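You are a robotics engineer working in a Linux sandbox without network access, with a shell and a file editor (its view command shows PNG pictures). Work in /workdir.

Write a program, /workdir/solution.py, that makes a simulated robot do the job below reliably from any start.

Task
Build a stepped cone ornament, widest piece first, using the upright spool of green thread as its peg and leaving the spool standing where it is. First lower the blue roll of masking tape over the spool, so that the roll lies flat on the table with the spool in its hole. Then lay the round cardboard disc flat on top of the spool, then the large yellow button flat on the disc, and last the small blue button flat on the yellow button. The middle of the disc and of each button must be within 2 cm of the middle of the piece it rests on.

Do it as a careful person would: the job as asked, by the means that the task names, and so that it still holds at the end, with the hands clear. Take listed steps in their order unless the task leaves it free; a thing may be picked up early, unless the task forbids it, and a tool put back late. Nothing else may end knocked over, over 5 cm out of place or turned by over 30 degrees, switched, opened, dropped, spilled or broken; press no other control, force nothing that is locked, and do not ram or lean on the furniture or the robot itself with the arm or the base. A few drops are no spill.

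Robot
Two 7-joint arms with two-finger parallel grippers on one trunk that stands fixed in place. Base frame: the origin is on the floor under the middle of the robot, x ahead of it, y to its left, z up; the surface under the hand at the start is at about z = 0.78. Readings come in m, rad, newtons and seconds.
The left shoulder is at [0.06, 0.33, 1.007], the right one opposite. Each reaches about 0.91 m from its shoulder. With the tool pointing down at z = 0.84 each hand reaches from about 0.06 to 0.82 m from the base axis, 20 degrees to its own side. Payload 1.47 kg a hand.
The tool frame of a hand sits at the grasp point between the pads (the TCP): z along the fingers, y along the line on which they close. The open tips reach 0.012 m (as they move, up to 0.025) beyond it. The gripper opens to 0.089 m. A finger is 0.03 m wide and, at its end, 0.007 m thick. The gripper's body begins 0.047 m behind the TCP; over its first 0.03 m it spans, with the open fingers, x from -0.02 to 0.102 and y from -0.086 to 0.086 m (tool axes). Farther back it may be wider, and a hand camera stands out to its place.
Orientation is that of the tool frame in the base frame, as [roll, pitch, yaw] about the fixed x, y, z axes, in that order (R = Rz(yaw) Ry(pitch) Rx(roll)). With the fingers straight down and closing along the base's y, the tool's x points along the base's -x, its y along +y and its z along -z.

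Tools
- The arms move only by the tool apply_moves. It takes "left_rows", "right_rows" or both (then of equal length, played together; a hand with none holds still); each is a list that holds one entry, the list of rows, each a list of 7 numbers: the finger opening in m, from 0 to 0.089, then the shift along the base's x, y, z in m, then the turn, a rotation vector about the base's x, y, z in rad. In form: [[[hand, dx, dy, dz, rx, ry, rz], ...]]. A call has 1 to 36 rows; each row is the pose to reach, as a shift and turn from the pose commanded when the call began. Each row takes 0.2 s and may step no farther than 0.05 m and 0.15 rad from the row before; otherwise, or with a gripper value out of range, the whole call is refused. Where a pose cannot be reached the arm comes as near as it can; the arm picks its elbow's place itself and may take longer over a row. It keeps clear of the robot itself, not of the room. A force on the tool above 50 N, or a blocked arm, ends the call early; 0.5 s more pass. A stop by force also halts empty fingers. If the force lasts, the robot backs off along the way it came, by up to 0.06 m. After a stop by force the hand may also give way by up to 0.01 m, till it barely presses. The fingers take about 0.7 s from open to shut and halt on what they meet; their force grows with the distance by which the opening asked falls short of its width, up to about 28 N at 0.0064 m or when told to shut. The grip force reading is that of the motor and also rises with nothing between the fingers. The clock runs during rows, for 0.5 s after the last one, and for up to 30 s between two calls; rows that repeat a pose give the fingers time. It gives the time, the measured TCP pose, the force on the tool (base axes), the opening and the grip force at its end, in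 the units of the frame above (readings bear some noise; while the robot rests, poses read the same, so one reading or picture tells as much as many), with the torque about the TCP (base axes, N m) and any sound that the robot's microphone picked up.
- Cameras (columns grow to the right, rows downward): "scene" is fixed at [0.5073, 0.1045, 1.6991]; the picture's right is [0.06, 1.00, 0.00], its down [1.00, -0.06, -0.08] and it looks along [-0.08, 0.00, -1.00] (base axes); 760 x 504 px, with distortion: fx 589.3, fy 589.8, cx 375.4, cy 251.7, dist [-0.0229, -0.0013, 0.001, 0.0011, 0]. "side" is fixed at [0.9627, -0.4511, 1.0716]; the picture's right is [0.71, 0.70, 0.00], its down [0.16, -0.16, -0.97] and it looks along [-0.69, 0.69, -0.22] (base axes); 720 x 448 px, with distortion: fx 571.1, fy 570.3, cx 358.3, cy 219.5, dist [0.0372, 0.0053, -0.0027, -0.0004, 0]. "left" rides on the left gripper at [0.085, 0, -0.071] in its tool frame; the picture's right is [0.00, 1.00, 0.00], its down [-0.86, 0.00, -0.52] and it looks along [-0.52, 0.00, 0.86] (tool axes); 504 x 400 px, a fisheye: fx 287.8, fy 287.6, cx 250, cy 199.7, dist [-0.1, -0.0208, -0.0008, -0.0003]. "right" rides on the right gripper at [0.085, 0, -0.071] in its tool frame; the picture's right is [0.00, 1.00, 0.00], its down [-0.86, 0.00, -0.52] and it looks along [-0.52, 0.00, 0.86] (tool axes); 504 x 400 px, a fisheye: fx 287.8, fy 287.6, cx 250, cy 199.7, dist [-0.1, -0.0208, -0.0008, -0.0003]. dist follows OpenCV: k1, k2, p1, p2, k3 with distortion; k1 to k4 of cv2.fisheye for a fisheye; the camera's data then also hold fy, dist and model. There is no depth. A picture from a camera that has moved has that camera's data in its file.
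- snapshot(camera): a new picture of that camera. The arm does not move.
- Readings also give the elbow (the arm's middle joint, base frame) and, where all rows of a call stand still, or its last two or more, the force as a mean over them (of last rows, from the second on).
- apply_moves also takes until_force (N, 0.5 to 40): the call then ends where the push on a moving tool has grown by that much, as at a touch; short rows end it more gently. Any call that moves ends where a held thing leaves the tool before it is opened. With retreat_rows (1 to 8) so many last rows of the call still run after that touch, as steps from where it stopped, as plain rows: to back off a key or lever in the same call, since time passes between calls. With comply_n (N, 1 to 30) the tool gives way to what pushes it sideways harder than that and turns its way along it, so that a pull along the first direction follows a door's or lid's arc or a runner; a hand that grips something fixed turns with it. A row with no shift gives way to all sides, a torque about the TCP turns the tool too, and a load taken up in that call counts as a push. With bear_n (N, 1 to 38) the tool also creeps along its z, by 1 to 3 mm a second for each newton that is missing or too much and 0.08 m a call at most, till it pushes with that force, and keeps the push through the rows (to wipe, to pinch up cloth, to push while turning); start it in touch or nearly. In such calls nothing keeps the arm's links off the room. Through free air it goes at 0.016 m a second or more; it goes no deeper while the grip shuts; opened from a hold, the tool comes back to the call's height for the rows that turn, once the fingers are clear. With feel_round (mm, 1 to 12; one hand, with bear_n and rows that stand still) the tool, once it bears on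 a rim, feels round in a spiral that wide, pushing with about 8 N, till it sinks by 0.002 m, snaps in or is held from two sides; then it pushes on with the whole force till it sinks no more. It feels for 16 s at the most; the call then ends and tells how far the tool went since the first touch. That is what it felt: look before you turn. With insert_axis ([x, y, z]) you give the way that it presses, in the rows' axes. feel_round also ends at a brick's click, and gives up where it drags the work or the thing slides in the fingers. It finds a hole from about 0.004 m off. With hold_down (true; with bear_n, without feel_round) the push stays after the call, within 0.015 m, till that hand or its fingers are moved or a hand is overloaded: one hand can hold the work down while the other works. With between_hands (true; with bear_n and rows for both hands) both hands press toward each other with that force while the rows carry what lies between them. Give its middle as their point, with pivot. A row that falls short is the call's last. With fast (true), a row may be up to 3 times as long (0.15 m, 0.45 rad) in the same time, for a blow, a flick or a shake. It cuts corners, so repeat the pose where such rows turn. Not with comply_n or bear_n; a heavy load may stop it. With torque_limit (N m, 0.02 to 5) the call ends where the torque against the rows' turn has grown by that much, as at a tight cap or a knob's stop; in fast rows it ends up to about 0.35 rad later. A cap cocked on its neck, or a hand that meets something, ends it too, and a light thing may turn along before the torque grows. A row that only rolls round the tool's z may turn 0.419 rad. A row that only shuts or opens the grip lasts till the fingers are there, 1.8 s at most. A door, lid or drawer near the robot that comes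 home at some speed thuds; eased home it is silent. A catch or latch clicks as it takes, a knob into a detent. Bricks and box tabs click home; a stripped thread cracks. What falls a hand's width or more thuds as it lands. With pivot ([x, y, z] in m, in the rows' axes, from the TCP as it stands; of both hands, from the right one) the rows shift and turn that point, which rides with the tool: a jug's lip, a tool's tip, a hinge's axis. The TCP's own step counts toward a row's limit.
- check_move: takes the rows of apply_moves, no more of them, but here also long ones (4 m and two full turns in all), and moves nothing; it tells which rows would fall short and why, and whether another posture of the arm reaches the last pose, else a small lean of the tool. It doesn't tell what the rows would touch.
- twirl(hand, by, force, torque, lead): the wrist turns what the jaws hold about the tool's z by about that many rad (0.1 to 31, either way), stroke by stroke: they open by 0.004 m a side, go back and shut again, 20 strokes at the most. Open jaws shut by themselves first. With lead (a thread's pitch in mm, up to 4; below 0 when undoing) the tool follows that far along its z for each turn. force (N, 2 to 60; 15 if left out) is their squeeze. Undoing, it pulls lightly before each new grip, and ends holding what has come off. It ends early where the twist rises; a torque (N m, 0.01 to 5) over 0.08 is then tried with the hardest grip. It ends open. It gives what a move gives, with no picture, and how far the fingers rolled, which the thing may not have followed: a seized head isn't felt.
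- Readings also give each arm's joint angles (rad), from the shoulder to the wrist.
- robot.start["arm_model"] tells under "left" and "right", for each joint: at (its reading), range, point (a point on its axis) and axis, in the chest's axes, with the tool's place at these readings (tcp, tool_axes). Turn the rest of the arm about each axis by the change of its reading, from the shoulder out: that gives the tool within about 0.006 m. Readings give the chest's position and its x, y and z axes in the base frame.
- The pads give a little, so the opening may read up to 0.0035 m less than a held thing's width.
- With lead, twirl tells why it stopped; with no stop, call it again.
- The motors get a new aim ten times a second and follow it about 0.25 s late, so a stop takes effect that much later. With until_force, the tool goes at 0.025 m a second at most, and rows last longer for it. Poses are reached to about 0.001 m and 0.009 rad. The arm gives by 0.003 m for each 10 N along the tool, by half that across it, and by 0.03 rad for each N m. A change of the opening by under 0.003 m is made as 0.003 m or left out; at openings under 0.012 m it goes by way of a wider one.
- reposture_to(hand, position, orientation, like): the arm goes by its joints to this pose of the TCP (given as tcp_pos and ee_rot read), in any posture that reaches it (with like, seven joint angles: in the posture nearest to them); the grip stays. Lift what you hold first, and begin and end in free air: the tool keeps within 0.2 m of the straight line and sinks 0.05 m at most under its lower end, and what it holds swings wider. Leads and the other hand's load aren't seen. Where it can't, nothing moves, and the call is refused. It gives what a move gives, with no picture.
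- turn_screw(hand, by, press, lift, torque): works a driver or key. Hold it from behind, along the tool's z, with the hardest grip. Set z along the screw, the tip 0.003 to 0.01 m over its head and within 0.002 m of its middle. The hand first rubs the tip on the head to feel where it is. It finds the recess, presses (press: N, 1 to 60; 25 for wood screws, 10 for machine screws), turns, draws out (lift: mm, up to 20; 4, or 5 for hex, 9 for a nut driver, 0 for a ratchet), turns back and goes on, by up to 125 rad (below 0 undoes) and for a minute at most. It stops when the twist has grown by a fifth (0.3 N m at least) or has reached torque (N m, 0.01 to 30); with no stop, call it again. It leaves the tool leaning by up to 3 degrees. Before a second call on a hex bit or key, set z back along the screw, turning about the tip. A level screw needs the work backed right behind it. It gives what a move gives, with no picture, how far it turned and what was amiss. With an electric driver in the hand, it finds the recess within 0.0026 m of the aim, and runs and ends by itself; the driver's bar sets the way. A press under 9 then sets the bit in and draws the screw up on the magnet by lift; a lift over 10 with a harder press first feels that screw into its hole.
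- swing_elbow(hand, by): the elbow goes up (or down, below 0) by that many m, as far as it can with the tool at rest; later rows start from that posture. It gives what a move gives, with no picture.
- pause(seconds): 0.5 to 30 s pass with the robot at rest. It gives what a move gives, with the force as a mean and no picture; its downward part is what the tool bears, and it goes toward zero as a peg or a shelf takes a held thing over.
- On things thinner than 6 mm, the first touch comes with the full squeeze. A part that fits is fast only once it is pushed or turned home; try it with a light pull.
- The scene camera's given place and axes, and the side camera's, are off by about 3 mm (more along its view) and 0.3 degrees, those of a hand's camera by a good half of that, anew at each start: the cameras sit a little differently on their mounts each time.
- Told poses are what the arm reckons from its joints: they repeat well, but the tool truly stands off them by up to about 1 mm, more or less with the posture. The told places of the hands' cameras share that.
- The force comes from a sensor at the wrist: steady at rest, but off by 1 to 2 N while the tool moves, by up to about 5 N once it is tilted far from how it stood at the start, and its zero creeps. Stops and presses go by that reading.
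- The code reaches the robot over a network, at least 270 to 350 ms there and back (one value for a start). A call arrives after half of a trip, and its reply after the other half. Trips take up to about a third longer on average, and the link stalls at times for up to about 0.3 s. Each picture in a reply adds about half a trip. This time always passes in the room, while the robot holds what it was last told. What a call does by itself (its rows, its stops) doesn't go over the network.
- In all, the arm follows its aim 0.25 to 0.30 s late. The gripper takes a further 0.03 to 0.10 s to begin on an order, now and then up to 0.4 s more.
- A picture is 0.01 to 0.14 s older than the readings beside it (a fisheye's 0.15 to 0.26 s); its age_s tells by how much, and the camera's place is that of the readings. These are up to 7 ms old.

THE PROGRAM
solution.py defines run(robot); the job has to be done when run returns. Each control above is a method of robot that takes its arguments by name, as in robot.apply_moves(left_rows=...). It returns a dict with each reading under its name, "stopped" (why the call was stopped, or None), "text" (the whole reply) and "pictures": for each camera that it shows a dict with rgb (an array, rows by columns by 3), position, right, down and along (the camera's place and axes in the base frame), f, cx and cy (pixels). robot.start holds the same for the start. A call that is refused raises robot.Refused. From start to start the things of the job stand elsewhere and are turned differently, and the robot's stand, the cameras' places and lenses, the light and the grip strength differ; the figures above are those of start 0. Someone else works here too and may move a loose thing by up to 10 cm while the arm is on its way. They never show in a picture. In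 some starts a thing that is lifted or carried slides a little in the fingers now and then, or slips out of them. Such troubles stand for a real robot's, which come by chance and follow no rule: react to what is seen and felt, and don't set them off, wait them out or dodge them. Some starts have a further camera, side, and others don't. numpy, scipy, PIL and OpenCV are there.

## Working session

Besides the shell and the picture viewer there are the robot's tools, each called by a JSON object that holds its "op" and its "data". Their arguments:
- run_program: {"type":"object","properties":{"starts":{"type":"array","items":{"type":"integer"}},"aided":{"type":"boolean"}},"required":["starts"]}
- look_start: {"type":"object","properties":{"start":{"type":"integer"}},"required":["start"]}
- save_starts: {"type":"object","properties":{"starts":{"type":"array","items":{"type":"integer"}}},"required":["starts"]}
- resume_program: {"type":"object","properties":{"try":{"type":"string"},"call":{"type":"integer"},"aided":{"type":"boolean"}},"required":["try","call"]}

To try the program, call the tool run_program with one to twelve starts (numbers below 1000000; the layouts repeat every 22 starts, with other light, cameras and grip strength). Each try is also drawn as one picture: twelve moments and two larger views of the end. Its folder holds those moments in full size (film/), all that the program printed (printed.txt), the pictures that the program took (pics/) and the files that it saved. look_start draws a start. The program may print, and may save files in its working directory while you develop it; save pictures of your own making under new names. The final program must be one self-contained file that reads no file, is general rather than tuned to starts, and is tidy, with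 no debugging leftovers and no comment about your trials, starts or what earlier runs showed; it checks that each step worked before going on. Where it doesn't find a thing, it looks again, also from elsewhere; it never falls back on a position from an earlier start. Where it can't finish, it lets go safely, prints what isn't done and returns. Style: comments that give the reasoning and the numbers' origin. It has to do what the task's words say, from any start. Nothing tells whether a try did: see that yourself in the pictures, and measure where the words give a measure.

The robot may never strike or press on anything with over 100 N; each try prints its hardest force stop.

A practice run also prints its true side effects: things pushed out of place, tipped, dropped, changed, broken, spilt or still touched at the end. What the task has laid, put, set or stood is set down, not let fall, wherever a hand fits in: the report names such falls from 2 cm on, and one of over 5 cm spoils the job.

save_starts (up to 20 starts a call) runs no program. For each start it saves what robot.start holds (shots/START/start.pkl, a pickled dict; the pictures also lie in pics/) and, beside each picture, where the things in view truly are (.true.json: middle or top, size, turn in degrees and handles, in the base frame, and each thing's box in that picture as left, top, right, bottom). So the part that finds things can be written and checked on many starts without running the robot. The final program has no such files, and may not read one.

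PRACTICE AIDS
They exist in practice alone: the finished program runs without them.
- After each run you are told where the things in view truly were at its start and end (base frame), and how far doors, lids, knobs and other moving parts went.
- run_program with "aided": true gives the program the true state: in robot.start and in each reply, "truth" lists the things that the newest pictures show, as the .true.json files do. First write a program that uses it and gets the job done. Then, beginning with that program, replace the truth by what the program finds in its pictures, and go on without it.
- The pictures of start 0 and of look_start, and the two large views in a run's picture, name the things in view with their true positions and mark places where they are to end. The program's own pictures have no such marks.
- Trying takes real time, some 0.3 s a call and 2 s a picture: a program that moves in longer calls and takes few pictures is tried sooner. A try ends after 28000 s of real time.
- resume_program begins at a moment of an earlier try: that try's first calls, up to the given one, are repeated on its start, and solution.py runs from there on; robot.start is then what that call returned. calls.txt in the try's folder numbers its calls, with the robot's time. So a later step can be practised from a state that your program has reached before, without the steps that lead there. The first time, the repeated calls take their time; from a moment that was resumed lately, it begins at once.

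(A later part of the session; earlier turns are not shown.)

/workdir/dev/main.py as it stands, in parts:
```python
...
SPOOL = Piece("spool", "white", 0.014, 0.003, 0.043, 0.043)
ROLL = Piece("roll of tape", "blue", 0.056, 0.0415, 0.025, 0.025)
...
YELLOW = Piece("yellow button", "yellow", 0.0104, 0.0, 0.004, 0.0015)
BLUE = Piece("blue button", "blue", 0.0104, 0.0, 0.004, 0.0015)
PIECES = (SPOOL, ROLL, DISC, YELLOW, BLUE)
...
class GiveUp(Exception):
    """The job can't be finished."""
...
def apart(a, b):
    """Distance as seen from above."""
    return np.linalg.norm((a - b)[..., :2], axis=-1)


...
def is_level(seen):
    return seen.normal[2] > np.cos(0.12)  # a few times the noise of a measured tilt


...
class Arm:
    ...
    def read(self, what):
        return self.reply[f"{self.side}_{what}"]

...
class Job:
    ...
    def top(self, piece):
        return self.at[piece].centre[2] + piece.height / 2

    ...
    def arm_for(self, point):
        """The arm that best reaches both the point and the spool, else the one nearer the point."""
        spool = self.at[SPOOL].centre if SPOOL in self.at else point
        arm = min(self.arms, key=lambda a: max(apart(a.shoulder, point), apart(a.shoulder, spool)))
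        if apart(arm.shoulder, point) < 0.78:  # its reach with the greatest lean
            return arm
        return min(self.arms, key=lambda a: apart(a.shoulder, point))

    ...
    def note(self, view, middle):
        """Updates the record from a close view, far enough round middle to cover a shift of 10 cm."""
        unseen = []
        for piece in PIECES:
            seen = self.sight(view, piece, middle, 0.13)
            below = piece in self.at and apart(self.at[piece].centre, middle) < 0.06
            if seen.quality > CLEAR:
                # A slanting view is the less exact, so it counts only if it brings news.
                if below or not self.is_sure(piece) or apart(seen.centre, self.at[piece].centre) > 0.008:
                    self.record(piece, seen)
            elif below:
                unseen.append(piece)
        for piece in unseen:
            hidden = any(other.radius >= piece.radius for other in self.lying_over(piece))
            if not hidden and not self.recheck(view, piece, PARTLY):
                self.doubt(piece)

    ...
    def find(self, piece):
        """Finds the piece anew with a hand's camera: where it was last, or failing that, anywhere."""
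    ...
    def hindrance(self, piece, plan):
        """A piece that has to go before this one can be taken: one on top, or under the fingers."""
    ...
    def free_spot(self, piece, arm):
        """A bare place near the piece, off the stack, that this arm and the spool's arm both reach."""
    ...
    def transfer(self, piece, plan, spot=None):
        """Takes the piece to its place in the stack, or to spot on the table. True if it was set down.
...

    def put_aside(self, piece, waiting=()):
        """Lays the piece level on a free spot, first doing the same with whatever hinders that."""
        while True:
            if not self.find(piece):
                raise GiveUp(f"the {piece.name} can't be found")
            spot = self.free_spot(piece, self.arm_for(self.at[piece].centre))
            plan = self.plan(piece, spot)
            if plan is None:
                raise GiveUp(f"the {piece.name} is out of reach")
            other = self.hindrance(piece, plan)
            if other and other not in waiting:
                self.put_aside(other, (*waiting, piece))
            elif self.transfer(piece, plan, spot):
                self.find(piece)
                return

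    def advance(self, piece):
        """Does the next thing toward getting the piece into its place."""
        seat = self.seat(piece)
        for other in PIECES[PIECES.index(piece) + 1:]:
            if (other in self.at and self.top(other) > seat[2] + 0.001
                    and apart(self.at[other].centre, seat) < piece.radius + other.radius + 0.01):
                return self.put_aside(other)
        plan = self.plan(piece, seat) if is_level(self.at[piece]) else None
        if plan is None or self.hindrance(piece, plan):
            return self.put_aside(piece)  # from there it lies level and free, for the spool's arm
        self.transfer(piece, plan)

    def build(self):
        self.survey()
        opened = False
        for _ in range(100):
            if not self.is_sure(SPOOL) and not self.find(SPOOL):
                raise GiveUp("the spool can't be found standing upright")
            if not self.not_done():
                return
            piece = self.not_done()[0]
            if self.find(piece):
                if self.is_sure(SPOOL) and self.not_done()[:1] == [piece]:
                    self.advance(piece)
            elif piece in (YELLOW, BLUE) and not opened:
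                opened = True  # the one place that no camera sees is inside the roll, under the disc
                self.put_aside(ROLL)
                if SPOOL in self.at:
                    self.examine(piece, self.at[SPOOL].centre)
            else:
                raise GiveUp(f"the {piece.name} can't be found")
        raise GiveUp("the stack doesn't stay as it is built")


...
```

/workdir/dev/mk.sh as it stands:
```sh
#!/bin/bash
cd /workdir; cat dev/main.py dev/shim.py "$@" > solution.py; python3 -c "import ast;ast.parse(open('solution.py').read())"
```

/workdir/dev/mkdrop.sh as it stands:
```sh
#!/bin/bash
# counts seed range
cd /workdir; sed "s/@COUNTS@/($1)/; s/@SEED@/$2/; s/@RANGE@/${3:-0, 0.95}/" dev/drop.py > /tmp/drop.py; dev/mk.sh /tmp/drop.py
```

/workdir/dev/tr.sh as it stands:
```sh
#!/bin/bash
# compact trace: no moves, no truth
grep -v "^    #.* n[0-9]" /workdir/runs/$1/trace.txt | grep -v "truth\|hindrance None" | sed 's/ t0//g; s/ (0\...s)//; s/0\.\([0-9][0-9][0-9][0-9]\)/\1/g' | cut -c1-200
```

{"op": "run_program", "data": {"starts": [4,7,26,29], "aided": true}}

```text
start 4: the program crashed; ended at 5 s after 1 calls; force stops 0; side effects: none; picture: runs/012_start4/film.png
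truly, at the start (base frame, m): masking tape middle [0.493, 0.233, 0.792], turned -91.0 degrees; marble table top [0.785, 0.0, 0.78], turned -90.0 degrees; cardboard disc middle [0.449, -0.106, 0.782], turned -164.0 degrees; thread spool middle [0.546, 0.07, 0.801], turned -90.0 degrees; button middle [0.505, -0.224, 0.782], turned 164.0 degrees; button middle [0.582, -0.021, 0.782], turned -113.0 degrees; wide blue brush middle [0.665, 0.37, 0.786], turned -88.0 degrees; thin red brush middle [0.7, 0.36, 0.783], turned -82.0 degrees
truly, at the end (base frame, m): masking tape middle [0.493, 0.233, 0.792], turned -91.0 degrees; marble table top [0.785, 0.0, 0.78], turned -90.0 degrees; cardboard disc middle [0.449, -0.106, 0.782], turned -164.0 degrees; thread spool middle [0.546, 0.07, 0.801], turned -90.0 degrees; button middle [0.505, -0.224, 0.782], turned 164.0 degrees; button middle [0.582, -0.021, 0.782], turned -113.0 degrees; wide blue brush middle [0.665, 0.37, 0.786], turned -88.0 degrees
Traceback (most recent call last):
  File "solution.py", line 932, in run
    job.build()
    ~~~~~~~~~^^
  File "solution.py", line 908, in build
    self.survey()
    ~~~~~~~~~~~^^
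  File "solution.py", line 971, in g
    t = _time.process_time(); r = f(self, *a, **k); _say(" ", name, show(self, a, r), f"({_time.process_time() - t:.2f}s)"); return r
                                  ~^^^^^^^^^^^^^^^
  File "solution.py", line 657, in survey
    self.use(None)
    ~~~~~~~~^^^^^^
  File "solution.py", line 590, in use
    other.park()
    ~~~~~~~~~~^^
  File "solution.py", line 403, in park
    self.travel(rest)
    ~~~~~~~~~~~^^^^^^
  File "solution.py", line 397, in travel
    self.move(up, over, pose, opening=opening)
    ~~~~~~~~~^^^^^^^^^^^^^^^^^^^^^^^^^^^^^^^^^
  File "solution.py", line 369, in move
    if self.play(path[first:first + 22], until_force):
       ~~~~~~~~~^^^^^^^^^^^^^^^^^^^^^^^^^^^^^^^^^^^^^
  File "solution.py", line 958, in _p
    _say(f"    #{_N[0]} {r['time']:.1f} {self.side} n{len(path)} -> {_f(path[-1].pos)} y{path[-1].yaw:.2f} l{path[-1].lean:.2f} o{self.opening:.3f} | {_f(self.read('tcp_pos'))} w{self.read('grip_width')} F{self.read('contact_force')}", (r["stopped"] or "")[:75], "OUT" if "out of reach" in r["text"] else "", r.get("sound", ""))
    ~~~~^^^^^^^^^^^^^^^^^^^^^^^^^^^^^^^^^^^^^^^^^^^^^^^^^^^^^^^^^^^^^^^^^^^^^^^^^^^^^^^^^^^^^^^^^^^^^^^^^^^^^^^^^^^^^^^^^^^^^^^^^^^^^^^^^^^^^^^^^^^^^^^^^^^^^^^^^^^^^^^^^^^^^^^^^^^^^^^^^^^^^^^^^^^^^^^^^^^^^^^^^^^^^^^^^^^^^^^^^^^^^^^^^^^^^^^^^^^^^^^^^^^^^^^^^^^^^^^^^^^^^^^^^^^^^^^^^^^^^^^^^^^^^^^^^^^^^^^^^^^^^^^^^^^^^^^^^^^^^^^^
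  File "solution.py", line 949, in _say
    def _say(*a): print(*a, file=_LOG, flush=True)
                  ~~~~~^^^^^^^^^^^^^^^^^^^^^^^^^^^
TypeError: <lambda>() got an unexpected keyword argument 'file'

start 7: the program crashed; ended at 5 s after 1 calls; force stops 0; side effects: none; picture: runs/012_start7/film.png
truly, at the start (base frame, m): masking tape middle [0.449, 0.134, 0.792], turned 77.0 degrees; marble table top [0.785, 0.0, 0.78], turned -90.0 degrees; cardboard disc middle [0.563, -0.118, 0.782], turned 51.0 degrees; thread spool middle [0.648, 0.073, 0.801], turned -90.0 degrees; button middle [0.568, -0.029, 0.782], turned -109.0 degrees; button middle [0.478, 0.006, 0.782], turned -64.0 degrees; wide blue brush middle [0.665, 0.37, 0.786], turned -88.0 degrees; thin red brush middle [0.7, 0.36, 0.783], turned -82.0 degrees
truly, at the end (base frame, m): masking tape middle [0.449, 0.134, 0.792], turned 77.0 degrees; marble table top [0.785, 0.0, 0.78], turned -90.0 degrees; cardboard disc middle [0.563, -0.118, 0.782], turned 51.0 degrees; thread spool middle [0.648, 0.073, 0.801], turned -90.0 degrees; button middle [0.568, -0.029, 0.782], turned -109.0 degrees; button middle [0.478, 0.006, 0.782], turned -64.0 degrees; wide blue brush middle [0.665, 0.37, 0.786], turned -88.0 degrees
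Traceback (most recent call last):
  File "solution.py", line 932, in run
    job.build()
    ~~~~~~~~~^^
  File "solution.py", line 908, in build
    self.survey()
    ~~~~~~~~~~~^^
  File "solution.py", line 971, in g
    t = _time.process_time(); r = f(self, *a, **k); _say(" ", name, show(self, a, r), f"({_time.process_time() - t:.2f}s)"); return r
                                  ~^^^^^^^^^^^^^^^
  File "solution.py", line 657, in survey
    self.use(None)
    ~~~~~~~~^^^^^^
  File "solution.py", line 590, in use
    other.park()
    ~~~~~~~~~~^^
  File "solution.py", line 403, in park
    self.travel(rest)
    ~~~~~~~~~~~^^^^^^
  File "solution.py", line 397, in travel
    self.move(up, over, pose, opening=opening)
    ~~~~~~~~~^^^^^^^^^^^^^^^^^^^^^^^^^^^^^^^^^
  File "solution.py", line 369, in move
    if self.play(path[first:first + 22], until_force):
       ~~~~~~~~~^^^^^^^^^^^^^^^^^^^^^^^^^^^^^^^^^^^^^
  File "solution.py", line 958, in _p
    _say(f"    #{_N[0]} {r['time']:.1f} {self.side} n{len(path)} -> {_f(path[-1].pos)} y{path[-1].yaw:.2f} l{path[-1].lean:.2f} o{self.opening:.3f} | {_f(self.read('tcp_pos'))} w{self.read('grip_width')} F{self.read('contact_force')}", (r["stopped"] or "")[:75], "OUT" if "out of reach" in r["text"] else "", r.get("sound", ""))
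    ~~~~^^^^^^^^^^^^^^^^^^^^^^^^^^^^^^^^^^^^^^^^^^^^^^^^^^^^^^^^^^^^^^^^^^^^^^^^^^^^^^^^^^^^^^^^^^^^^^^^^^^^^^^^^^^^^^^^^^^^^^^^^^^^^^^^^^^^^^^^^^^^^^^^^^^^^^^^^^^^^^^^^^^^^^^^^^^^^^^^^^^^^^^^^^^^^^^^^^^^^^^^^^^^^^^^^^^^^^^^^^^^^^^^^^^^^^^^^^^^^^^^^^^^^^^^^^^^^^^^^^^^^^^^^^^^^^^^^^^^^^^^^^^^^^^^^^^^^^^^^^^^^^^^^^^^^^^^^^^^^^^^
  File "solution.py", line 949, in _say
    def _say(*a): print(*a, file=_LOG, flush=True)
                  ~~~~~^^^^^^^^^^^^^^^^^^^^^^^^^^^
TypeError: <lambda>() got an unexpected keyword argument 'file'

start 26: the program crashed; ended at 5 s after 1 calls; force stops 0; side effects: none; picture: runs/012_start26/film.png
truly, at the start (base frame, m): masking tape middle [0.493, 0.233, 0.792], turned -91.0 degrees; marble table top [0.785, 0.0, 0.78], turned -90.0 degrees; cardboard disc middle [0.449, -0.106, 0.782], turned -164.0 degrees; thread spool middle [0.546, 0.07, 0.801], turned -90.0 degrees; button middle [0.505, -0.224, 0.782], turned 164.0 degrees; button middle [0.582, -0.021, 0.782], turned -113.0 degrees; button middle [0.695, -0.262, 0.782], turned -90.0 degrees; button middle [0.678, -0.335, 0.782], turned 51.0 degrees; button middle [0.669, -0.372, 0.782], turned 98.0 degrees
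truly, at the end (base frame, m): masking tape middle [0.493, 0.233, 0.792], turned -91.0 degrees; marble table top [0.785, 0.0, 0.78], turned -90.0 degrees; cardboard disc middle [0.449, -0.106, 0.782], turned -164.0 degrees; thread spool middle [0.546, 0.07, 0.801], turned -90.0 degrees; button middle [0.505, -0.224, 0.782], turned 164.0 degrees; button middle [0.582, -0.021, 0.782], turned -113.0 degrees; button middle [0.695, -0.262, 0.782], turned -90.0 degrees; button middle [0.678, -0.335, 0.782], turned 51.0 degrees; button middle [0.669, -0.372, 0.782], turned 98.0 degrees
Traceback (most recent call last):
  File "solution.py", line 932, in run
    job.build()
    ~~~~~~~~~^^
  File "solution.py", line 908, in build
    self.survey()
    ~~~~~~~~~~~^^
  File "solution.py", line 971, in g
    t = _time.process_time(); r = f(self, *a, **k); _say(" ", name, show(self, a, r), f"({_time.process_time() - t:.2f}s)"); return r
                                  ~^^^^^^^^^^^^^^^
  File "solution.py", line 657, in survey
    self.use(None)
    ~~~~~~~~^^^^^^
  File "solution.py", line 590, in use
    other.park()
    ~~~~~~~~~~^^
  File "solution.py", line 403, in park
    self.travel(rest)
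    ~~~~~~~~~~~^^^^^^
  File "solution.py", line 397, in travel
    self.move(up, over, pose, opening=opening)
    ~~~~~~~~~^^^^^^^^^^^^^^^^^^^^^^^^^^^^^^^^^
  File "solution.py", line 369, in move
    if self.play(path[first:first + 22], until_force):
       ~~~~~~~~~^^^^^^^^^^^^^^^^^^^^^^^^^^^^^^^^^^^^^
  File "solution.py", line 958, in _p
    _say(f"    #{_N[0]} {r['time']:.1f} {self.side} n{len(path)} -> {_f(path[-1].pos)} y{path[-1].yaw:.2f} l{path[-1].lean:.2f} o{self.opening:.3f} | {_f(self.read('tcp_pos'))} w{self.read('grip_width')} F{self.read('contact_force')}", (r["stopped"] or "")[:75], "OUT" if "out of reach" in r["text"] else "", r.get("sound", ""))
    ~~~~^^^^^^^^^^^^^^^^^^^^^^^^^^^^^^^^^^^^^^^^^^^^^^^^^^^^^^^^^^^^^^^^^^^^^^^^^^^^^^^^^^^^^^^^^^^^^^^^^^^^^^^^^^^^^^^^^^^^^^^^^^^^^^^^^^^^^^^^^^^^^^^^^^^^^^^^^^^^^^^^^^^^^^^^^^^^^^^^^^^^^^^^^^^^^^^^^^^^^^^^^^^^^^^^^^^^^^^^^^^^^^^^^^^^^^^^^^^^^^^^^^^^^^^^^^^^^^^^^^^^^^^^^^^^^^^^^^^^^^^^^^^^^^^^^^^^^^^^^^^^^^^^^^^^^^^^^^^^^^^^
  File "solution.py", line 949, in _say
    def _say(*a): print(*a, file=_LOG, flush=True)
                  ~~~~~^^^^^^^^^^^^^^^^^^^^^^^^^^^
TypeError: <lambda>() got an unexpected keyword argument 'file'

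start 29: the program crashed; ended at 5 s after 1 calls; force stops 0; side effects: none; picture: runs/012_start29/film.png
truly, at the start (base frame, m): masking tape middle [0.449, 0.134, 0.792], turned 77.0 degrees; marble table top [0.785, 0.0, 0.78], turned -90.0 degrees; cardboard disc middle [0.563, -0.118, 0.782], turned 51.0 degrees; thread spool middle [0.648, 0.073, 0.801], turned -90.0 degrees; button middle [0.568, -0.029, 0.782], turned -109.0 degrees; button middle [0.478, 0.006, 0.782], turned -64.0 degrees; wide blue brush middle [0.665, 0.37, 0.786], turned -88.0 degrees; thin red brush middle [0.7, 0.36, 0.783], turned -82.0 degrees; red paint pot middle [0.78, 0.27, 0.802], turned -90.0 degrees
truly, at the end (base frame, m): masking tape middle [0.449, 0.134, 0.792], turned 77.0 degrees; marble table top [0.785, 0.0, 0.78], turned -90.0 degrees; cardboard disc middle [0.563, -0.118, 0.782], turned 51.0 degrees; thread spool middle [0.648, 0.073, 0.801], turned -90.0 degrees; button middle [0.568, -0.029, 0.782], turned -109.0 degrees; button middle [0.478, 0.006, 0.782], turned -64.0 degrees; wide blue brush middle [0.665, 0.37, 0.786], turned -88.0 degrees
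Traceback (most recent call last):
  File "solution.py", line 932, in run
    job.build()
    ~~~~~~~~~^^
  File "solution.py", line 908, in build
    self.survey()
    ~~~~~~~~~~~^^
  File "solution.py", line 971, in g
    t = _time.process_time(); r = f(self, *a, **k); _say(" ", name, show(self, a, r), f"({_time.process_time() - t:.2f}s)"); return r
                                  ~^^^^^^^^^^^^^^^
  File "solution.py", line 657, in survey
    self.use(None)
    ~~~~~~~~^^^^^^
  File "solution.py", line 590, in use
    other.park()
    ~~~~~~~~~~^^
  File "solution.py", line 403, in park
    self.travel(rest)
    ~~~~~~~~~~~^^^^^^
  File "solution.py", line 397, in travel
    self.move(up, over, pose, opening=opening)
    ~~~~~~~~~^^^^^^^^^^^^^^^^^^^^^^^^^^^^^^^^^
  File "solution.py", line 369, in move
    if self.play(path[first:first + 22], until_force):
       ~~~~~~~~~^^^^^^^^^^^^^^^^^^^^^^^^^^^^^^^^^^^^^
  File "solution.py", line 958, in _p
    _say(f"    #{_N[0]} {r['time']:.1f} {self.side} n{len(path)} -> {_f(path[-1].pos)} y{path[-1].yaw:.2f} l{path[-1].lean:.2f} o{self.opening:.3f} | {_f(self.read('tcp_pos'))} w{self.read('grip_width')} F{self.read('contact_force')}", (r["stopped"] or "")[:75], "OUT" if "out of reach" in r["text"] else "", r.get("sound", ""))
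    ~~~~^^^^^^^^^^^^^^^^^^^^^^^^^^^^^^^^^^^^^^^^^^^^^^^^^^^^^^^^^^^^^^^^^^^^^^^^^^^^^^^^^^^^^^^^^^^^^^^^^^^^^^^^^^^^^^^^^^^^^^^^^^^^^^^^^^^^^^^^^^^^^^^^^^^^^^^^^^^^^^^^^^^^^^^^^^^^^^^^^^^^^^^^^^^^^^^^^^^^^^^^^^^^^^^^^^^^^^^^^^^^^^^^^^^^^^^^^^^^^^^^^^^^^^^^^^^^^^^^^^^^^^^^^^^^^^^^^^^^^^^^^^^^^^^^^^^^^^^^^^^^^^^^^^^^^^^^^^^^^^^^
  File "solution.py", line 949, in _say
    def _say(*a): print(*a, file=_LOG, flush=True)
                  ~~~~~^^^^^^^^^^^^^^^^^^^^^^^^^^^
TypeError: <lambda>() got an unexpected keyword argument 'file'
```

```bash
cd /workdir && python3 dev/an.py 012
```

```text
012_start4 0  [] 
012_start7 0  [] 
012_start26 0  [] 
012_start29 0  [] 
```

```bash
cd /workdir && sed -i '$d' dev/drop.py && rm -rf runs/012_* ; dev/mkdrop.sh 0,3,0,0 1; tail -3 solution.py
```

```text
    finally:
        Arm.move = _move
Job.lay_on_stack = _lay
```

{"op": "run_program", "data": {"starts": [4,7,26,29], "aided": true}}

```text
start 4: the program ran to its end; ended at 169 s after 86 calls; force stops 0; side effects: none; picture: runs/013_start4/film.png
truly, at the start (base frame, m): masking tape middle [0.493, 0.233, 0.792], turned -91.0 degrees; marble table top [0.785, 0.0, 0.78], turned -90.0 degrees; cardboard disc middle [0.449, -0.106, 0.782], turned -164.0 degrees; thread spool middle [0.546, 0.07, 0.801], turned -90.0 degrees; button middle [0.505, -0.224, 0.782], turned 164.0 degrees; button middle [0.582, -0.021, 0.782], turned -113.0 degrees; wide blue brush middle [0.665, 0.37, 0.786], turned -88.0 degrees; thin red brush middle [0.7, 0.36, 0.783], turned -82.0 degrees
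truly, at the end (base frame, m): masking tape middle [0.546, 0.069, 0.792], turned -105.0 degrees; marble table top [0.785, 0.0, 0.78], turned -90.0 degrees; cardboard disc middle [0.523, 0.08, 0.819], turned -146.0 degrees; thread spool middle [0.546, 0.07, 0.801], turned -90.0 degrees; button middle [0.505, -0.224, 0.782], turned 164.0 degrees; button middle [0.582, -0.021, 0.782], turned -113.0 degrees
truly, parts that move: loaded hot glue stick slides from 0 (shut) to 46 (open) mm: 0 at the start, 0 to 0 on the way, 0 at the end
The cardboard disc slipped out of the fingers.
The cardboard disc slipped out of the fingers.
Stopped, as the spool can't be found standing upright. Not in place: roll of tape, cardboard disc, yellow button, blue button

start 7: the program ran to its end; ended at 217 s after 129 calls; force stops 0; side effects: none; picture: runs/013_start7/film.png
truly, at the start (base frame, m): masking tape middle [0.449, 0.134, 0.792], turned 77.0 degrees; marble table top [0.785, 0.0, 0.78], turned -90.0 degrees; cardboard disc middle [0.563, -0.118, 0.782], turned 51.0 degrees; thread spool middle [0.648, 0.073, 0.801], turned -90.0 degrees; button middle [0.568, -0.029, 0.782], turned -109.0 degrees; button middle [0.478, 0.006, 0.782], turned -64.0 degrees; wide blue brush middle [0.665, 0.37, 0.786], turned -88.0 degrees; thin red brush middle [0.7, 0.36, 0.783], turned -82.0 degrees
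truly, at the end (base frame, m): masking tape middle [0.651, 0.068, 0.792], turned 65.0 degrees; marble table top [0.785, 0.0, 0.78], turned -90.0 degrees; cardboard disc middle [0.649, 0.073, 0.825], turned -40.0 degrees; thread spool middle [0.648, 0.073, 0.801], turned -90.0 degrees; button middle [0.648, 0.074, 0.829], turned -97.0 degrees; button middle [0.648, 0.075, 0.832], turned -50.0 degrees
The cardboard disc slipped out of the fingers.
The cardboard disc slipped out of the fingers.
The cardboard disc slipped out of the fingers.
The ornament is built.

start 26: the program ran to its end; ended at 400 s after 194 calls; force stops 0; side effects: none; picture: runs/013_start26/film.png
truly, at the start (base frame, m): masking tape middle [0.493, 0.233, 0.792], turned -91.0 degrees; marble table top [0.785, 0.0, 0.78], turned -90.0 degrees; cardboard disc middle [0.449, -0.106, 0.782], turned -164.0 degrees; thread spool middle [0.546, 0.07, 0.801], turned -90.0 degrees; button middle [0.505, -0.224, 0.782], turned 164.0 degrees; button middle [0.582, -0.021, 0.782], turned -113.0 degrees; button middle [0.695, -0.262, 0.782], turned -90.0 degrees; button middle [0.678, -0.335, 0.782], turned 51.0 degrees; button middle [0.669, -0.372, 0.782], turned 98.0 degrees
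truly, at the end (base frame, m): masking tape middle [0.546, 0.069, 0.792], turned -105.0 degrees; marble table top [0.785, 0.0, 0.78], turned -90.0 degrees; cardboard disc middle [0.548, 0.069, 0.825], turned -120.0 degrees; thread spool middle [0.546, 0.07, 0.801], turned -90.0 degrees; button middle [0.547, 0.069, 0.829], turned -170.0 degrees; button middle [0.549, 0.068, 0.832], turned 168.0 degrees
The cardboard disc slipped out of the fingers.
The cardboard disc slipped out of the fingers.
The cardboard disc slipped out of the fingers.
The blue button slipped out of the fingers.
The blue button slipped out of the fingers.
The ornament is built.

start 29: the program ran to its end; ended at 289 s after 158 calls; force stops 0; side effects: none; picture: runs/013_start29/film.png
truly, at the start (base frame, m): masking tape middle [0.449, 0.134, 0.792], turned 77.0 degrees; marble table top [0.785, 0.0, 0.78], turned -90.0 degrees; cardboard disc middle [0.563, -0.118, 0.782], turned 51.0 degrees; thread spool middle [0.648, 0.073, 0.801], turned -90.0 degrees; button middle [0.568, -0.029, 0.782], turned -109.0 degrees; button middle [0.478, 0.006, 0.782], turned -64.0 degrees; wide blue brush middle [0.665, 0.37, 0.786], turned -88.0 degrees; thin red brush middle [0.7, 0.36, 0.783], turned -82.0 degrees; red paint pot middle [0.78, 0.27, 0.802], turned -90.0 degrees
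truly, at the end (base frame, m): masking tape middle [0.649, 0.074, 0.792], turned 79.0 degrees; marble table top [0.785, 0.0, 0.78], turned -90.0 degrees; cardboard disc middle [0.649, 0.071, 0.825], turned 16.0 degrees; thread spool middle [0.648, 0.073, 0.801], turned -90.0 degrees; button middle [0.649, 0.073, 0.829], turned -98.0 degrees; button middle [0.649, 0.073, 0.832], turned -50.0 degrees
truly, parts that move: glue gun trigger turns from 0 (shut) to 24 (open) degrees: -0 at the start, -0 to -0 on the way, -0 at the end; loaded hot glue stick slides from 0 (shut) to 46 (open) mm: 0 at the start, 0 to 0 on the way, 0 at the end
The cardboard disc slipped out of the fingers.
The cardboard disc slipped out of the fingers.
The cardboard disc slipped out of the fingers.
The ornament is built.
```

```bash
cd /workdir && python3 dev/an.py $(ls runs | tail -1 | cut -c1-3)
```

```text
013_start4 86 cal [4, 1] [3.0] #37 DROP-card@91; #54 DROP-card@14; #60 recheck-spoo-no; #60 recheck-card-no; #62 recheck-spoo-no; #62 recheck-card-no; #64 recheck-spoo-no; #64 recheck-card-no; #64 3looks-card; #70 examine-spoo-no; #70 3looks-spoo
013_start7 129 cal [11, 1] [-0.1, 0.6, -0.1, -0.5] #37 DROP-card@43; #53 DROP-card@14; #69 DROP-card@50
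013_start26 194 cal [5, 2] [0.5, 9.6, 0.6, -0.8, -1.5] #37 DROP-card@41; #54 DROP-card@75; #60 recheck-card-no; #62 recheck-card-no; #64 recheck-card-no; #64 3looks-card; #70 3looks-card; #83 aside-card; #98 DROP-card@44; #154 SLIP; #168 SLIP
013_start29 158 cal [16, 1] [0.1, 7.1, 0.8, 0.5, -0.0] #37 DROP-card@49; #53 DROP-card@80; #58 recheck-card-no; #60 recheck-card-no; #62 3looks-card; #68 3looks-card; #82 aside-card; #98 DROP-card@45
```

```bash
cd /workdir && dev/tr.sh 013_start4 | awk '/#60 /{f=1} f' | head -24; grep -A1 "#60 pic" runs/013_start4/trace.txt | tail -1; echo; dev/tr.sh 013_start26 | awk '/#60 /{f=1} f' | head -28;  grep -A1 "#60 pic" runs/013_start26/trace.txt | tail -1; grep -A1 "#58 pic" runs/013_start29/trace.txt | tail -1; python3 dev/rp.py 013_start4:60,62,64 013_start26:60,73 013_start29:58
```

```text
    #60 picture left
  recheck spool False q0.96 [5462 0696 8015]
  recheck roll of tape True q0.65 [5462 0693 7925]
  recheck cardboard disc False q0.00 [5335 0743 7820]
  note spoo q0.00 [5462 0696 8015]; roll q0.65 [5462 0693 7925]; card q0.00 [5335 0743 7820]; yell q0.00 [5044 -2228 7820]; blue q1.00 [5818 -0219 7820]
    #62 picture left
  recheck spool False q0.00 [5462 0696 8015]
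  recheck roll of tape True q0.58 [5464 0692 7925]
  recheck cardboard disc False q0.00 [5335 0743 7820]
  note spoo q0.00 [5462 0696 8015]; roll q0.58 [5464 0692 7925]; card q0.00 [5335 0743 7820]; yell q0.00 [5044 -2228 7820]; blue q1.00 [5818 -0219 7820]
    #64 picture left
  recheck spool False q0.00 [5462 0696 8015]
  recheck roll of tape True q0.65 [5464 0691 7925]
  recheck cardboard disc False q0.00 [5335 0743 7820]
  note spoo q0.00 [5462 0696 8015]; roll q0.65 [5464 0691 7925]; card q0.00 [5335 0743 7820]; yell q0.00 [5044 -2228 7820]; blue q1.00 [5818 -0219 7820]
  examine cardboard disc True q0.95 [5234 0804 8193] t26 cal [3, 1]
    #66 picture left
  recheck roll of tape True q0.65 [5461 0693 7925]
  recheck cardboard disc True q0.92 [5231 0804 8193] t26
  note spoo q0.00 [5462 0696 8015]; roll q0.65 [5461 0693 7925]; card q0.92 [5231 0804 8193] t26; yell q0.00 [5044 -2228 7820]; blue q1.00 [5818 -0219 7820]
    #68 picture left
  recheck roll of tape True q0.61 [5459 0693 7925]
  recheck cardboard disc True q0.92 [5230 0804 8193] t26
  note spoo q0.00 [5462 0696 8015]; roll q0.61 [5459 0693 7925]; card q0.92 [5230 0804 8193] t26; yell q0.00 [5044 -2228 7820]; blue q1.00 [5818 -0219 7820]
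      truth maskin [0.5460 0.0690 0.7920] t0; cardbo [0.5230 0.0800 0.8190] t25; thread [0.5460 0.0700 0.8010] t0; button [0.5050 -0.2240 0.7820] t0; button [0.5820 -0.0210 0.7820] t0

    #60 picture left
  recheck cardboard disc False q0.00 [4737 0964 7820]
  note spoo q0.96 [5443 0710 8015]; roll q0.63 [5450 0681 7925]; card q0.00 [4737 0964 7820]; yell q0.00 [5100 -2187 7820]; blue q1.00 [5811 -0235 7820]
    #62 picture left
  recheck cardboard disc False q0.00 [4737 0964 7820]
  note spoo q0.96 [5443 0710 8015]; roll q0.63 [5450 0681 7925]; card q0.00 [4737 0964 7820]; yell q0.00 [5100 -2187 7820]; blue q1.00 [5811 -0235 7820]
    #64 picture left
  recheck cardboard disc False q0.00 [4737 0964 7820]
  note spoo q0.96 [5443 0710 8015]; roll q0.63 [5450 0681 7925]; card q0.00 [4737 0964 7820]; yell q0.00 [5100 -2187 7820]; blue q1.00 [5811 -0235 7820]
  examine cardboard disc True q0.97 [4746 0977 7971] t28 cal [3, 1] (1.02s)
    #66 picture left
  recheck cardboard disc True q0.00 [4746 0977 7971] t28
  note spoo q0.96 [5443 0710 8015]; roll q0.63 [5450 0681 7925]; card q0.00 [4746 0977 7971] t28; yell q0.00 [5100 -2187 7820]; blue q1.00 [5811 -0235 7820]
    #68 picture left
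  recheck cardboard disc True q0.00 [4746 0977 7971] t28
  note spoo q0.96 [5443 0710 8015]; roll q0.63 [5450 0681 7925]; card q0.00 [4746 0977 7971] t28; yell q0.00 [5100 -2187 7820]; blue q1.00 [5811 -0235 7820]
    #70 picture left
  recheck cardboard disc True q0.00 [4746 0977 7971] t28
  note spoo q0.96 [5443 0710 8015]; roll q0.63 [5450 0681 7925]; card q0.00 [4746 0977 7971] t28; yell q0.00 [5100 -2187 7820]; blue q1.00 [5811 -0235 7820]
  examine cardboard disc True q0.96 [4746 0977 7972] t28 cal [5, 1]
  free_spot [5000 2000 7800]
  plan cardboard disc cost 0.12 left lean 0.00 shift -0.006 left 0.0 turns -0.00 0.00
    #73 picture left
  recheck cardboard disc True q0.93 [4743 0980 7972] t28
  pick cardboard disc True
  lower cardboard disc True rest 0096
  transfer cardboard disc True aside
    #85 picture left
      truth maskin [0.5450 0.0690 0.7920] t0; cardbo [0.4750 0.0980 0.7960] t28; thread [0.5460 0.0700 0.8010] t0; button [0.5050 -0.2240 0.7820] t0; button [0.5820 -0.0210 0.7820] t0
      truth maskin [0.6490 0.0730 0.7920] t0; cardbo [0.5840 0.0240 0.7940] t25; thread [0.6480 0.0730 0.8010] t0; button [0.5680 -0.0290 0.7820] t0; button [0.4780 0.0060 0.7820] t0
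```

View /tmp/a.png

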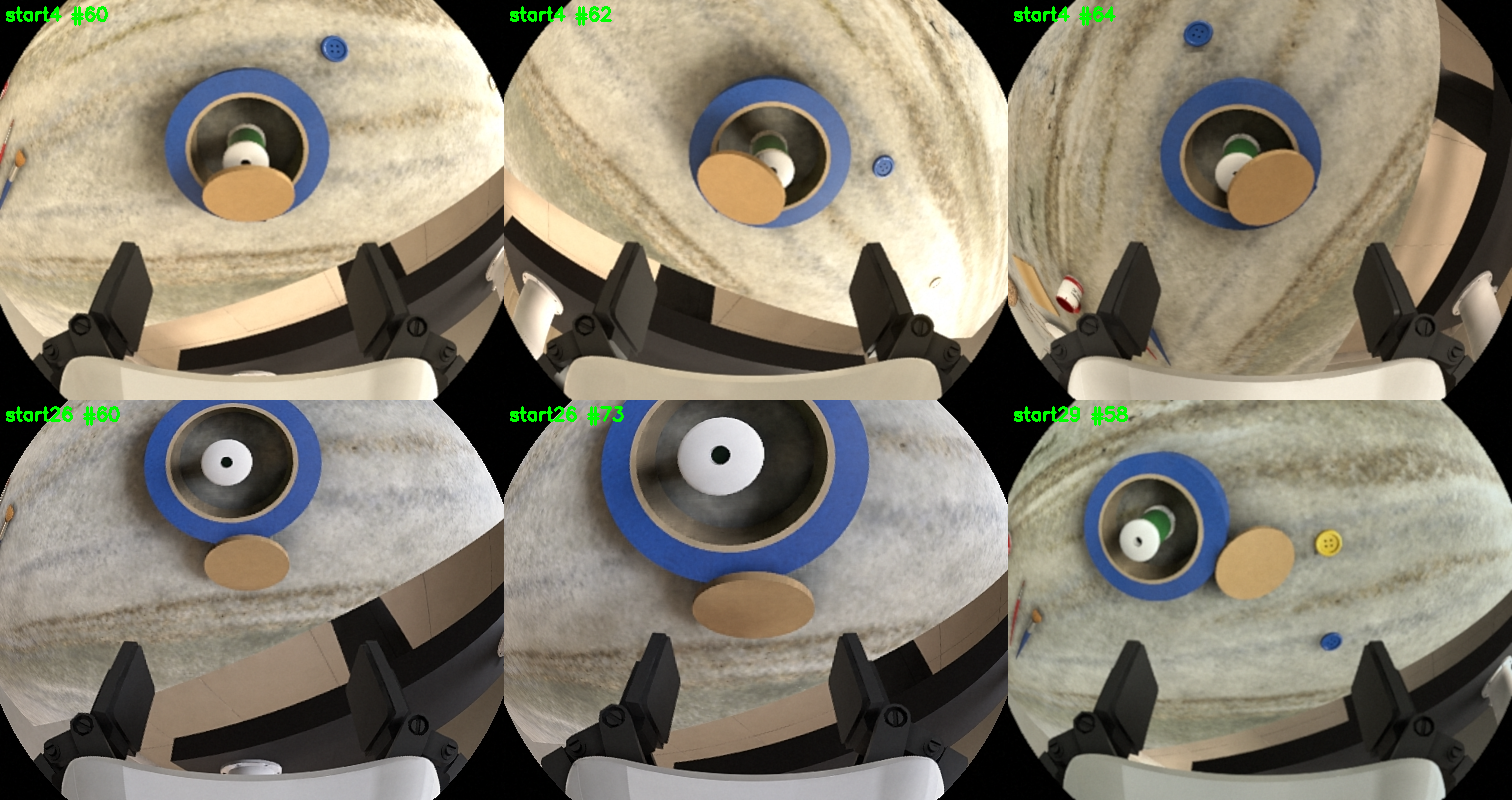

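```bash
cd /workdir && python3 - <<'E'
p='dev/main.py'; s=open(p).read()
s=s.replace('''            elif below:
                unseen.append(piece)''','''            elif below and piece is not SPOOL:  # a fallen piece may hide it; it is checked before use
                unseen.append(piece)''')
a=s.index("    def put_aside(self"); b=s.index("    def build(self")
s=s[:a]+'''    def put_aside(self, piece, waiting=()):
        """Lays a piece that has just been found level on a free spot, after whatever hinders that."""
        done = False
        while not done:
            spot = self.free_spot(piece, self.arm_for(self.at[piece].centre))
            plan = self.plan(piece, spot)
            if plan is None:
                raise GiveUp(f"the {piece.name} is out of reach")
            other = self.hindrance(piece, plan)
            if other is None or other in waiting:
                done = self.transfer(piece, plan, spot)
            elif self.find(other):
                self.put_aside(other, (*waiting, piece))
            if not self.find(piece):
                return

    def advance(self, piece):
        """Does the next thing toward getting a piece that has just been found into its place."""
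        seat = self.seat(piece)
        in_the_way = [other for other in PIECES[PIECES.index(piece) + 1:]
                      if other in self.at and self.top(other) > seat[2] + 0.001
                      and apart(self.at[other].centre, seat) < piece.radius + other.radius + 0.01]
        plan = self.plan(piece, seat) if is_level(self.at[piece]) else None
        if in_the_way:
            if self.find(in_the_way[0]):
                self.put_aside(in_the_way[0])
        elif plan is None or self.hindrance(piece, plan):
            self.put_aside(piece)  # from there it lies level and free, for the spool's arm
        else:
            self.transfer(piece, plan)

'''+s[b:]
s=s.replace('''            elif piece in (YELLOW, BLUE) and not opened:
                opened = True  # the one place that no camera sees is inside the roll, under the disc
                self.put_aside(ROLL)''','''            elif piece in (YELLOW, BLUE) and not opened and self.find(ROLL):
                opened = True  # the one place that no camera sees is inside the roll, under the disc
                self.put_aside(ROLL)''')
open(p,'w').write(s)
E
dev/mkdrop.sh 0,0,3,0 1 "0, 0.8"
```

```text
(no output)
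```

{"op": "run_program", "data": {"starts": [4,7,26,29], "aided": true}}

```text
start 4: the program ran to its end; ended at 785 s after 424 calls; force stops 0; side effects: none; picture: runs/014_start4/film.png
truly, at the start (base frame, m): masking tape middle [0.493, 0.233, 0.792], turned -91.0 degrees; marble table top [0.785, 0.0, 0.78], turned -90.0 degrees; cardboard disc middle [0.449, -0.106, 0.782], turned -164.0 degrees; thread spool middle [0.546, 0.07, 0.801], turned -90.0 degrees; button middle [0.505, -0.224, 0.782], turned 164.0 degrees; button middle [0.582, -0.021, 0.782], turned -113.0 degrees; wide blue brush middle [0.665, 0.37, 0.786], turned -88.0 degrees; thin red brush middle [0.7, 0.36, 0.783], turned -82.0 degrees
truly, at the end (base frame, m): masking tape middle [0.546, 0.068, 0.792], turned -91.0 degrees; marble table top [0.785, 0.0, 0.78], turned -90.0 degrees; cardboard disc middle [0.547, 0.069, 0.825], turned -127.0 degrees; thread spool middle [0.546, 0.07, 0.801], turned -90.0 degrees; button middle [0.547, 0.071, 0.829], turned -153.0 degrees; button middle [0.545, 0.072, 0.832], turned -100.0 degrees
truly, parts that move: glue gun trigger turns from 0 (shut) to 24 (open) degrees: -0 at the start, -0 to -0 on the way, -0 at the end; loaded hot glue stick slides from 0 (shut) to 46 (open) mm: 0 at the start, 0 to 0 on the way, 0 at the end
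The roll of tape slipped out of the fingers.
The cardboard disc slipped out of the fingers.
The cardboard disc slipped out of the fingers.
The yellow button slipped out of the fingers.
The yellow button slipped out of the fingers.
The yellow button slipped out of the fingers.
The yellow button slipped out of the fingers.
The cardboard disc slipped out of the fingers.
The cardboard disc slipped out of the fingers.
The cardboard disc slipped out of the fingers.
The ornament is built.

start 7: the program ran to its end; ended at 629 s after 315 calls; force stops 0; side effects: button was dropped, not set down; picture: runs/014_start7/film.png
truly, at the start (base frame, m): masking tape middle [0.449, 0.134, 0.792], turned 77.0 degrees; marble table top [0.785, 0.0, 0.78], turned -90.0 degrees; cardboard disc middle [0.563, -0.118, 0.782], turned 51.0 degrees; thread spool middle [0.648, 0.073, 0.801], turned -90.0 degrees; button middle [0.568, -0.029, 0.782], turned -109.0 degrees; button middle [0.478, 0.006, 0.782], turned -64.0 degrees; wide blue brush middle [0.665, 0.37, 0.786], turned -88.0 degrees; thin red brush middle [0.7, 0.36, 0.783], turned -82.0 degrees
truly, at the end (base frame, m): masking tape middle [0.653, 0.074, 0.792], turned 81.0 degrees; marble table top [0.785, 0.0, 0.78], turned -90.0 degrees; cardboard disc middle [0.59, 0.017, 0.786], turned 5.0 degrees; thread spool middle [0.651, 0.073, 0.801], turned -90.0 degrees; button middle [0.478, 0.006, 0.782], turned -64.0 degrees
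truly, parts that move: loaded hot glue stick slides from 0 (shut) to 46 (open) mm: 0 at the start, 0 to 0 on the way, 0 at the end
The yellow button slipped out of the fingers.
The yellow button slipped out of the fingers.
Stopped, as the yellow button can't be found. Not in place: cardboard disc, yellow button, blue button

start 26: the program ran to its end; ended at 455 s after 228 calls; force stops 0; side effects: button on the floor; button was dropped, not set down; picture: runs/014_start26/film.png
truly, at the start (base frame, m): masking tape middle [0.493, 0.233, 0.792], turned -91.0 degrees; marble table top [0.785, 0.0, 0.78], turned -90.0 degrees; cardboard disc middle [0.449, -0.106, 0.782], turned -164.0 degrees; thread spool middle [0.546, 0.07, 0.801], turned -90.0 degrees; button middle [0.505, -0.224, 0.782], turned 164.0 degrees; button middle [0.582, -0.021, 0.782], turned -113.0 degrees; button middle [0.695, -0.262, 0.782], turned -90.0 degrees; button middle [0.678, -0.335, 0.782], turned 51.0 degrees; button middle [0.669, -0.372, 0.782], turned 98.0 degrees
truly, at the end (base frame, m): masking tape middle [0.545, 0.067, 0.792], turned -103.0 degrees; marble table top [0.785, 0.0, 0.78], turned -90.0 degrees; cardboard disc middle [0.547, 0.067, 0.825], turned -143.0 degrees; thread spool middle [0.546, 0.069, 0.801], turned -90.0 degrees; button middle [0.284, -0.176, 0.002], turned 24.0 degrees; button middle [0.582, -0.021, 0.782], turned -113.0 degrees
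truly, parts that move: loaded hot glue stick slides from 0 (shut) to 46 (open) mm: 0 at the start, 0 to 0 on the way, 0 at the end
The yellow button slipped out of the fingers.
The yellow button slipped out of the fingers.
The yellow button slipped out of the fingers.
Stopped, as the yellow button can't be found. Not in place: yellow button, blue button

start 29: the program ran to its end; ended at 633 s after 349 calls; force stops 0; side effects: none; picture: runs/014_start29/film.png
truly, at the start (base frame, m): masking tape middle [0.449, 0.134, 0.792], turned 77.0 degrees; marble table top [0.785, 0.0, 0.78], turned -90.0 degrees; cardboard disc middle [0.563, -0.118, 0.782], turned 51.0 degrees; thread spool middle [0.648, 0.073, 0.801], turned -90.0 degrees; button middle [0.568, -0.029, 0.782], turned -109.0 degrees; button middle [0.478, 0.006, 0.782], turned -64.0 degrees; wide blue brush middle [0.665, 0.37, 0.786], turned -88.0 degrees; thin red brush middle [0.7, 0.36, 0.783], turned -82.0 degrees; red paint pot middle [0.78, 0.27, 0.802], turned -90.0 degrees
truly, at the end (base frame, m): masking tape middle [0.648, 0.071, 0.792], turned 76.0 degrees; marble table top [0.785, 0.0, 0.78], turned -90.0 degrees; cardboard disc middle [0.649, 0.072, 0.825], turned 69.0 degrees; thread spool middle [0.648, 0.073, 0.801], turned -90.0 degrees; button middle [0.65, 0.072, 0.829], turned -144.0 degrees; button middle [0.651, 0.073, 0.832], turned -50.0 degrees
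truly, parts that move: glue gun trigger turns from 0 (shut) to 24 (open) degrees: -0 at the start, -0 to -0 on the way, -0 at the end; loaded hot glue stick slides from 0 (shut) to 46 (open) mm: 0 at the start, 0 to 0 on the way, 0 at the end
The yellow button slipped out of the fingers.
The yellow button slipped out of the fingers.
The yellow button slipped out of the fingers.
The ornament is built.
```

```bash
cd /workdir && python3 dev/an.py $(ls runs | tail -1 | cut -c1-3)
```

```text
014_start4 424 cal [5, 3] [4.1, 0.5, 0.4, 0.5, 0.4, 0.6, 0.8, 0.0, 0.1, 0.5, 0.6, 0.2, -0.8] #16 SLIP; #46 SLIP; #59 SLIP; #93 DROP-yell@73; #99 hind-blue; #99 hind-blue; #114 aside-blue; #130 SLIP; #132 aside-yell; #147 aside-yell; #162 DROP-yell@21; #167 recheck-card-no; #169 recheck-card-no; #171 recheck-card-no; #173 recheck-card-no; #173 3looks-card; #187 aside-card; #222 DROP-yell@38; #232 examine-yell-no; #232 3looks-yell; #247 hind-cardboard; #258 SLIP; #260 aside-card; #275 aside-card; #290 aside-roll
014_start7 315 cal [35, 1] [0.1, 0.8, 0.6, 0.2, -0.3, 0.1, 0.3] #55 DROP-yell@40; #60 recheck-yell-no; #62 recheck-yell-no; #64 recheck-yell-no; #64 examine-yell-no; #64 3looks-yell; #79 hind-cardboard; #94 aside-card; #109 aside-roll; #121 recheck-yell-no; #121 pick-yell-no; #123 aside-yell; #130 recheck-yell-no; #130 pick-yell-no; #132 aside-yell; #137 recheck-yell-no; #139 3looks-yell; #141 pick-yell-no; #143 aside-yell; #147 recheck-yell-no; #149 3looks-yell; #153 recheck-yell-no; #153 pick-yell-no; #155 aside-yell; #160 recheck-yell-no
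014_start26 228 cal [8, 1] [-0.2, 0.7, 0.9, 0.1, 0.5, 2.7, 1.0] #54 SLIP; #71 DROP-yell@39; #77 recheck-yell-no; #79 recheck-yell-no; #81 recheck-yell-no; #81 examine-yell-no; #81 3looks-yell; #86 recheck-yell-no; #88 recheck-yell-no; #90 recheck-yell-no; #90 examine-yell-no; #90 3looks-yell; #102 hind-cardboard; #117 aside-card; #132 aside-roll; #153 aside-yell; #203 DROP-yell@63; #208 recheck-yell-no; #210 recheck-yell-no; #212 recheck-yell-no; #212 examine-yell-no; #212 3looks-yell
014_start29 349 cal [40, 1] [0.3, 1.1, 1.3, -0.6, 0.6, 0.4, 1.0, 1.1, 0.0, 0.8, -0.3, 1.4, 0.5, 0.1] #55 DROP-yell@45; #71 DROP-yell@65; #79 recheck-yell-no; #79 pick-yell-no; #86 recheck-yell-no; #86 pick-yell-no; #92 recheck-yell-no; #94 3looks-yell; #94 hind-roll; #96 hind-cardboard; #111 aside-card; #126 aside-roll; #134 3looks-yell; #147 aside-yell; #197 DROP-yell@41; #205 recheck-yell-no; #205 pick-yell-no; #212 recheck-yell-no; #212 pick-yell-no; #220 3looks-yell; #220 hind-roll; #222 hind-cardboard; #237 aside-card; #241 hind-yellow; #252 aside-roll
```

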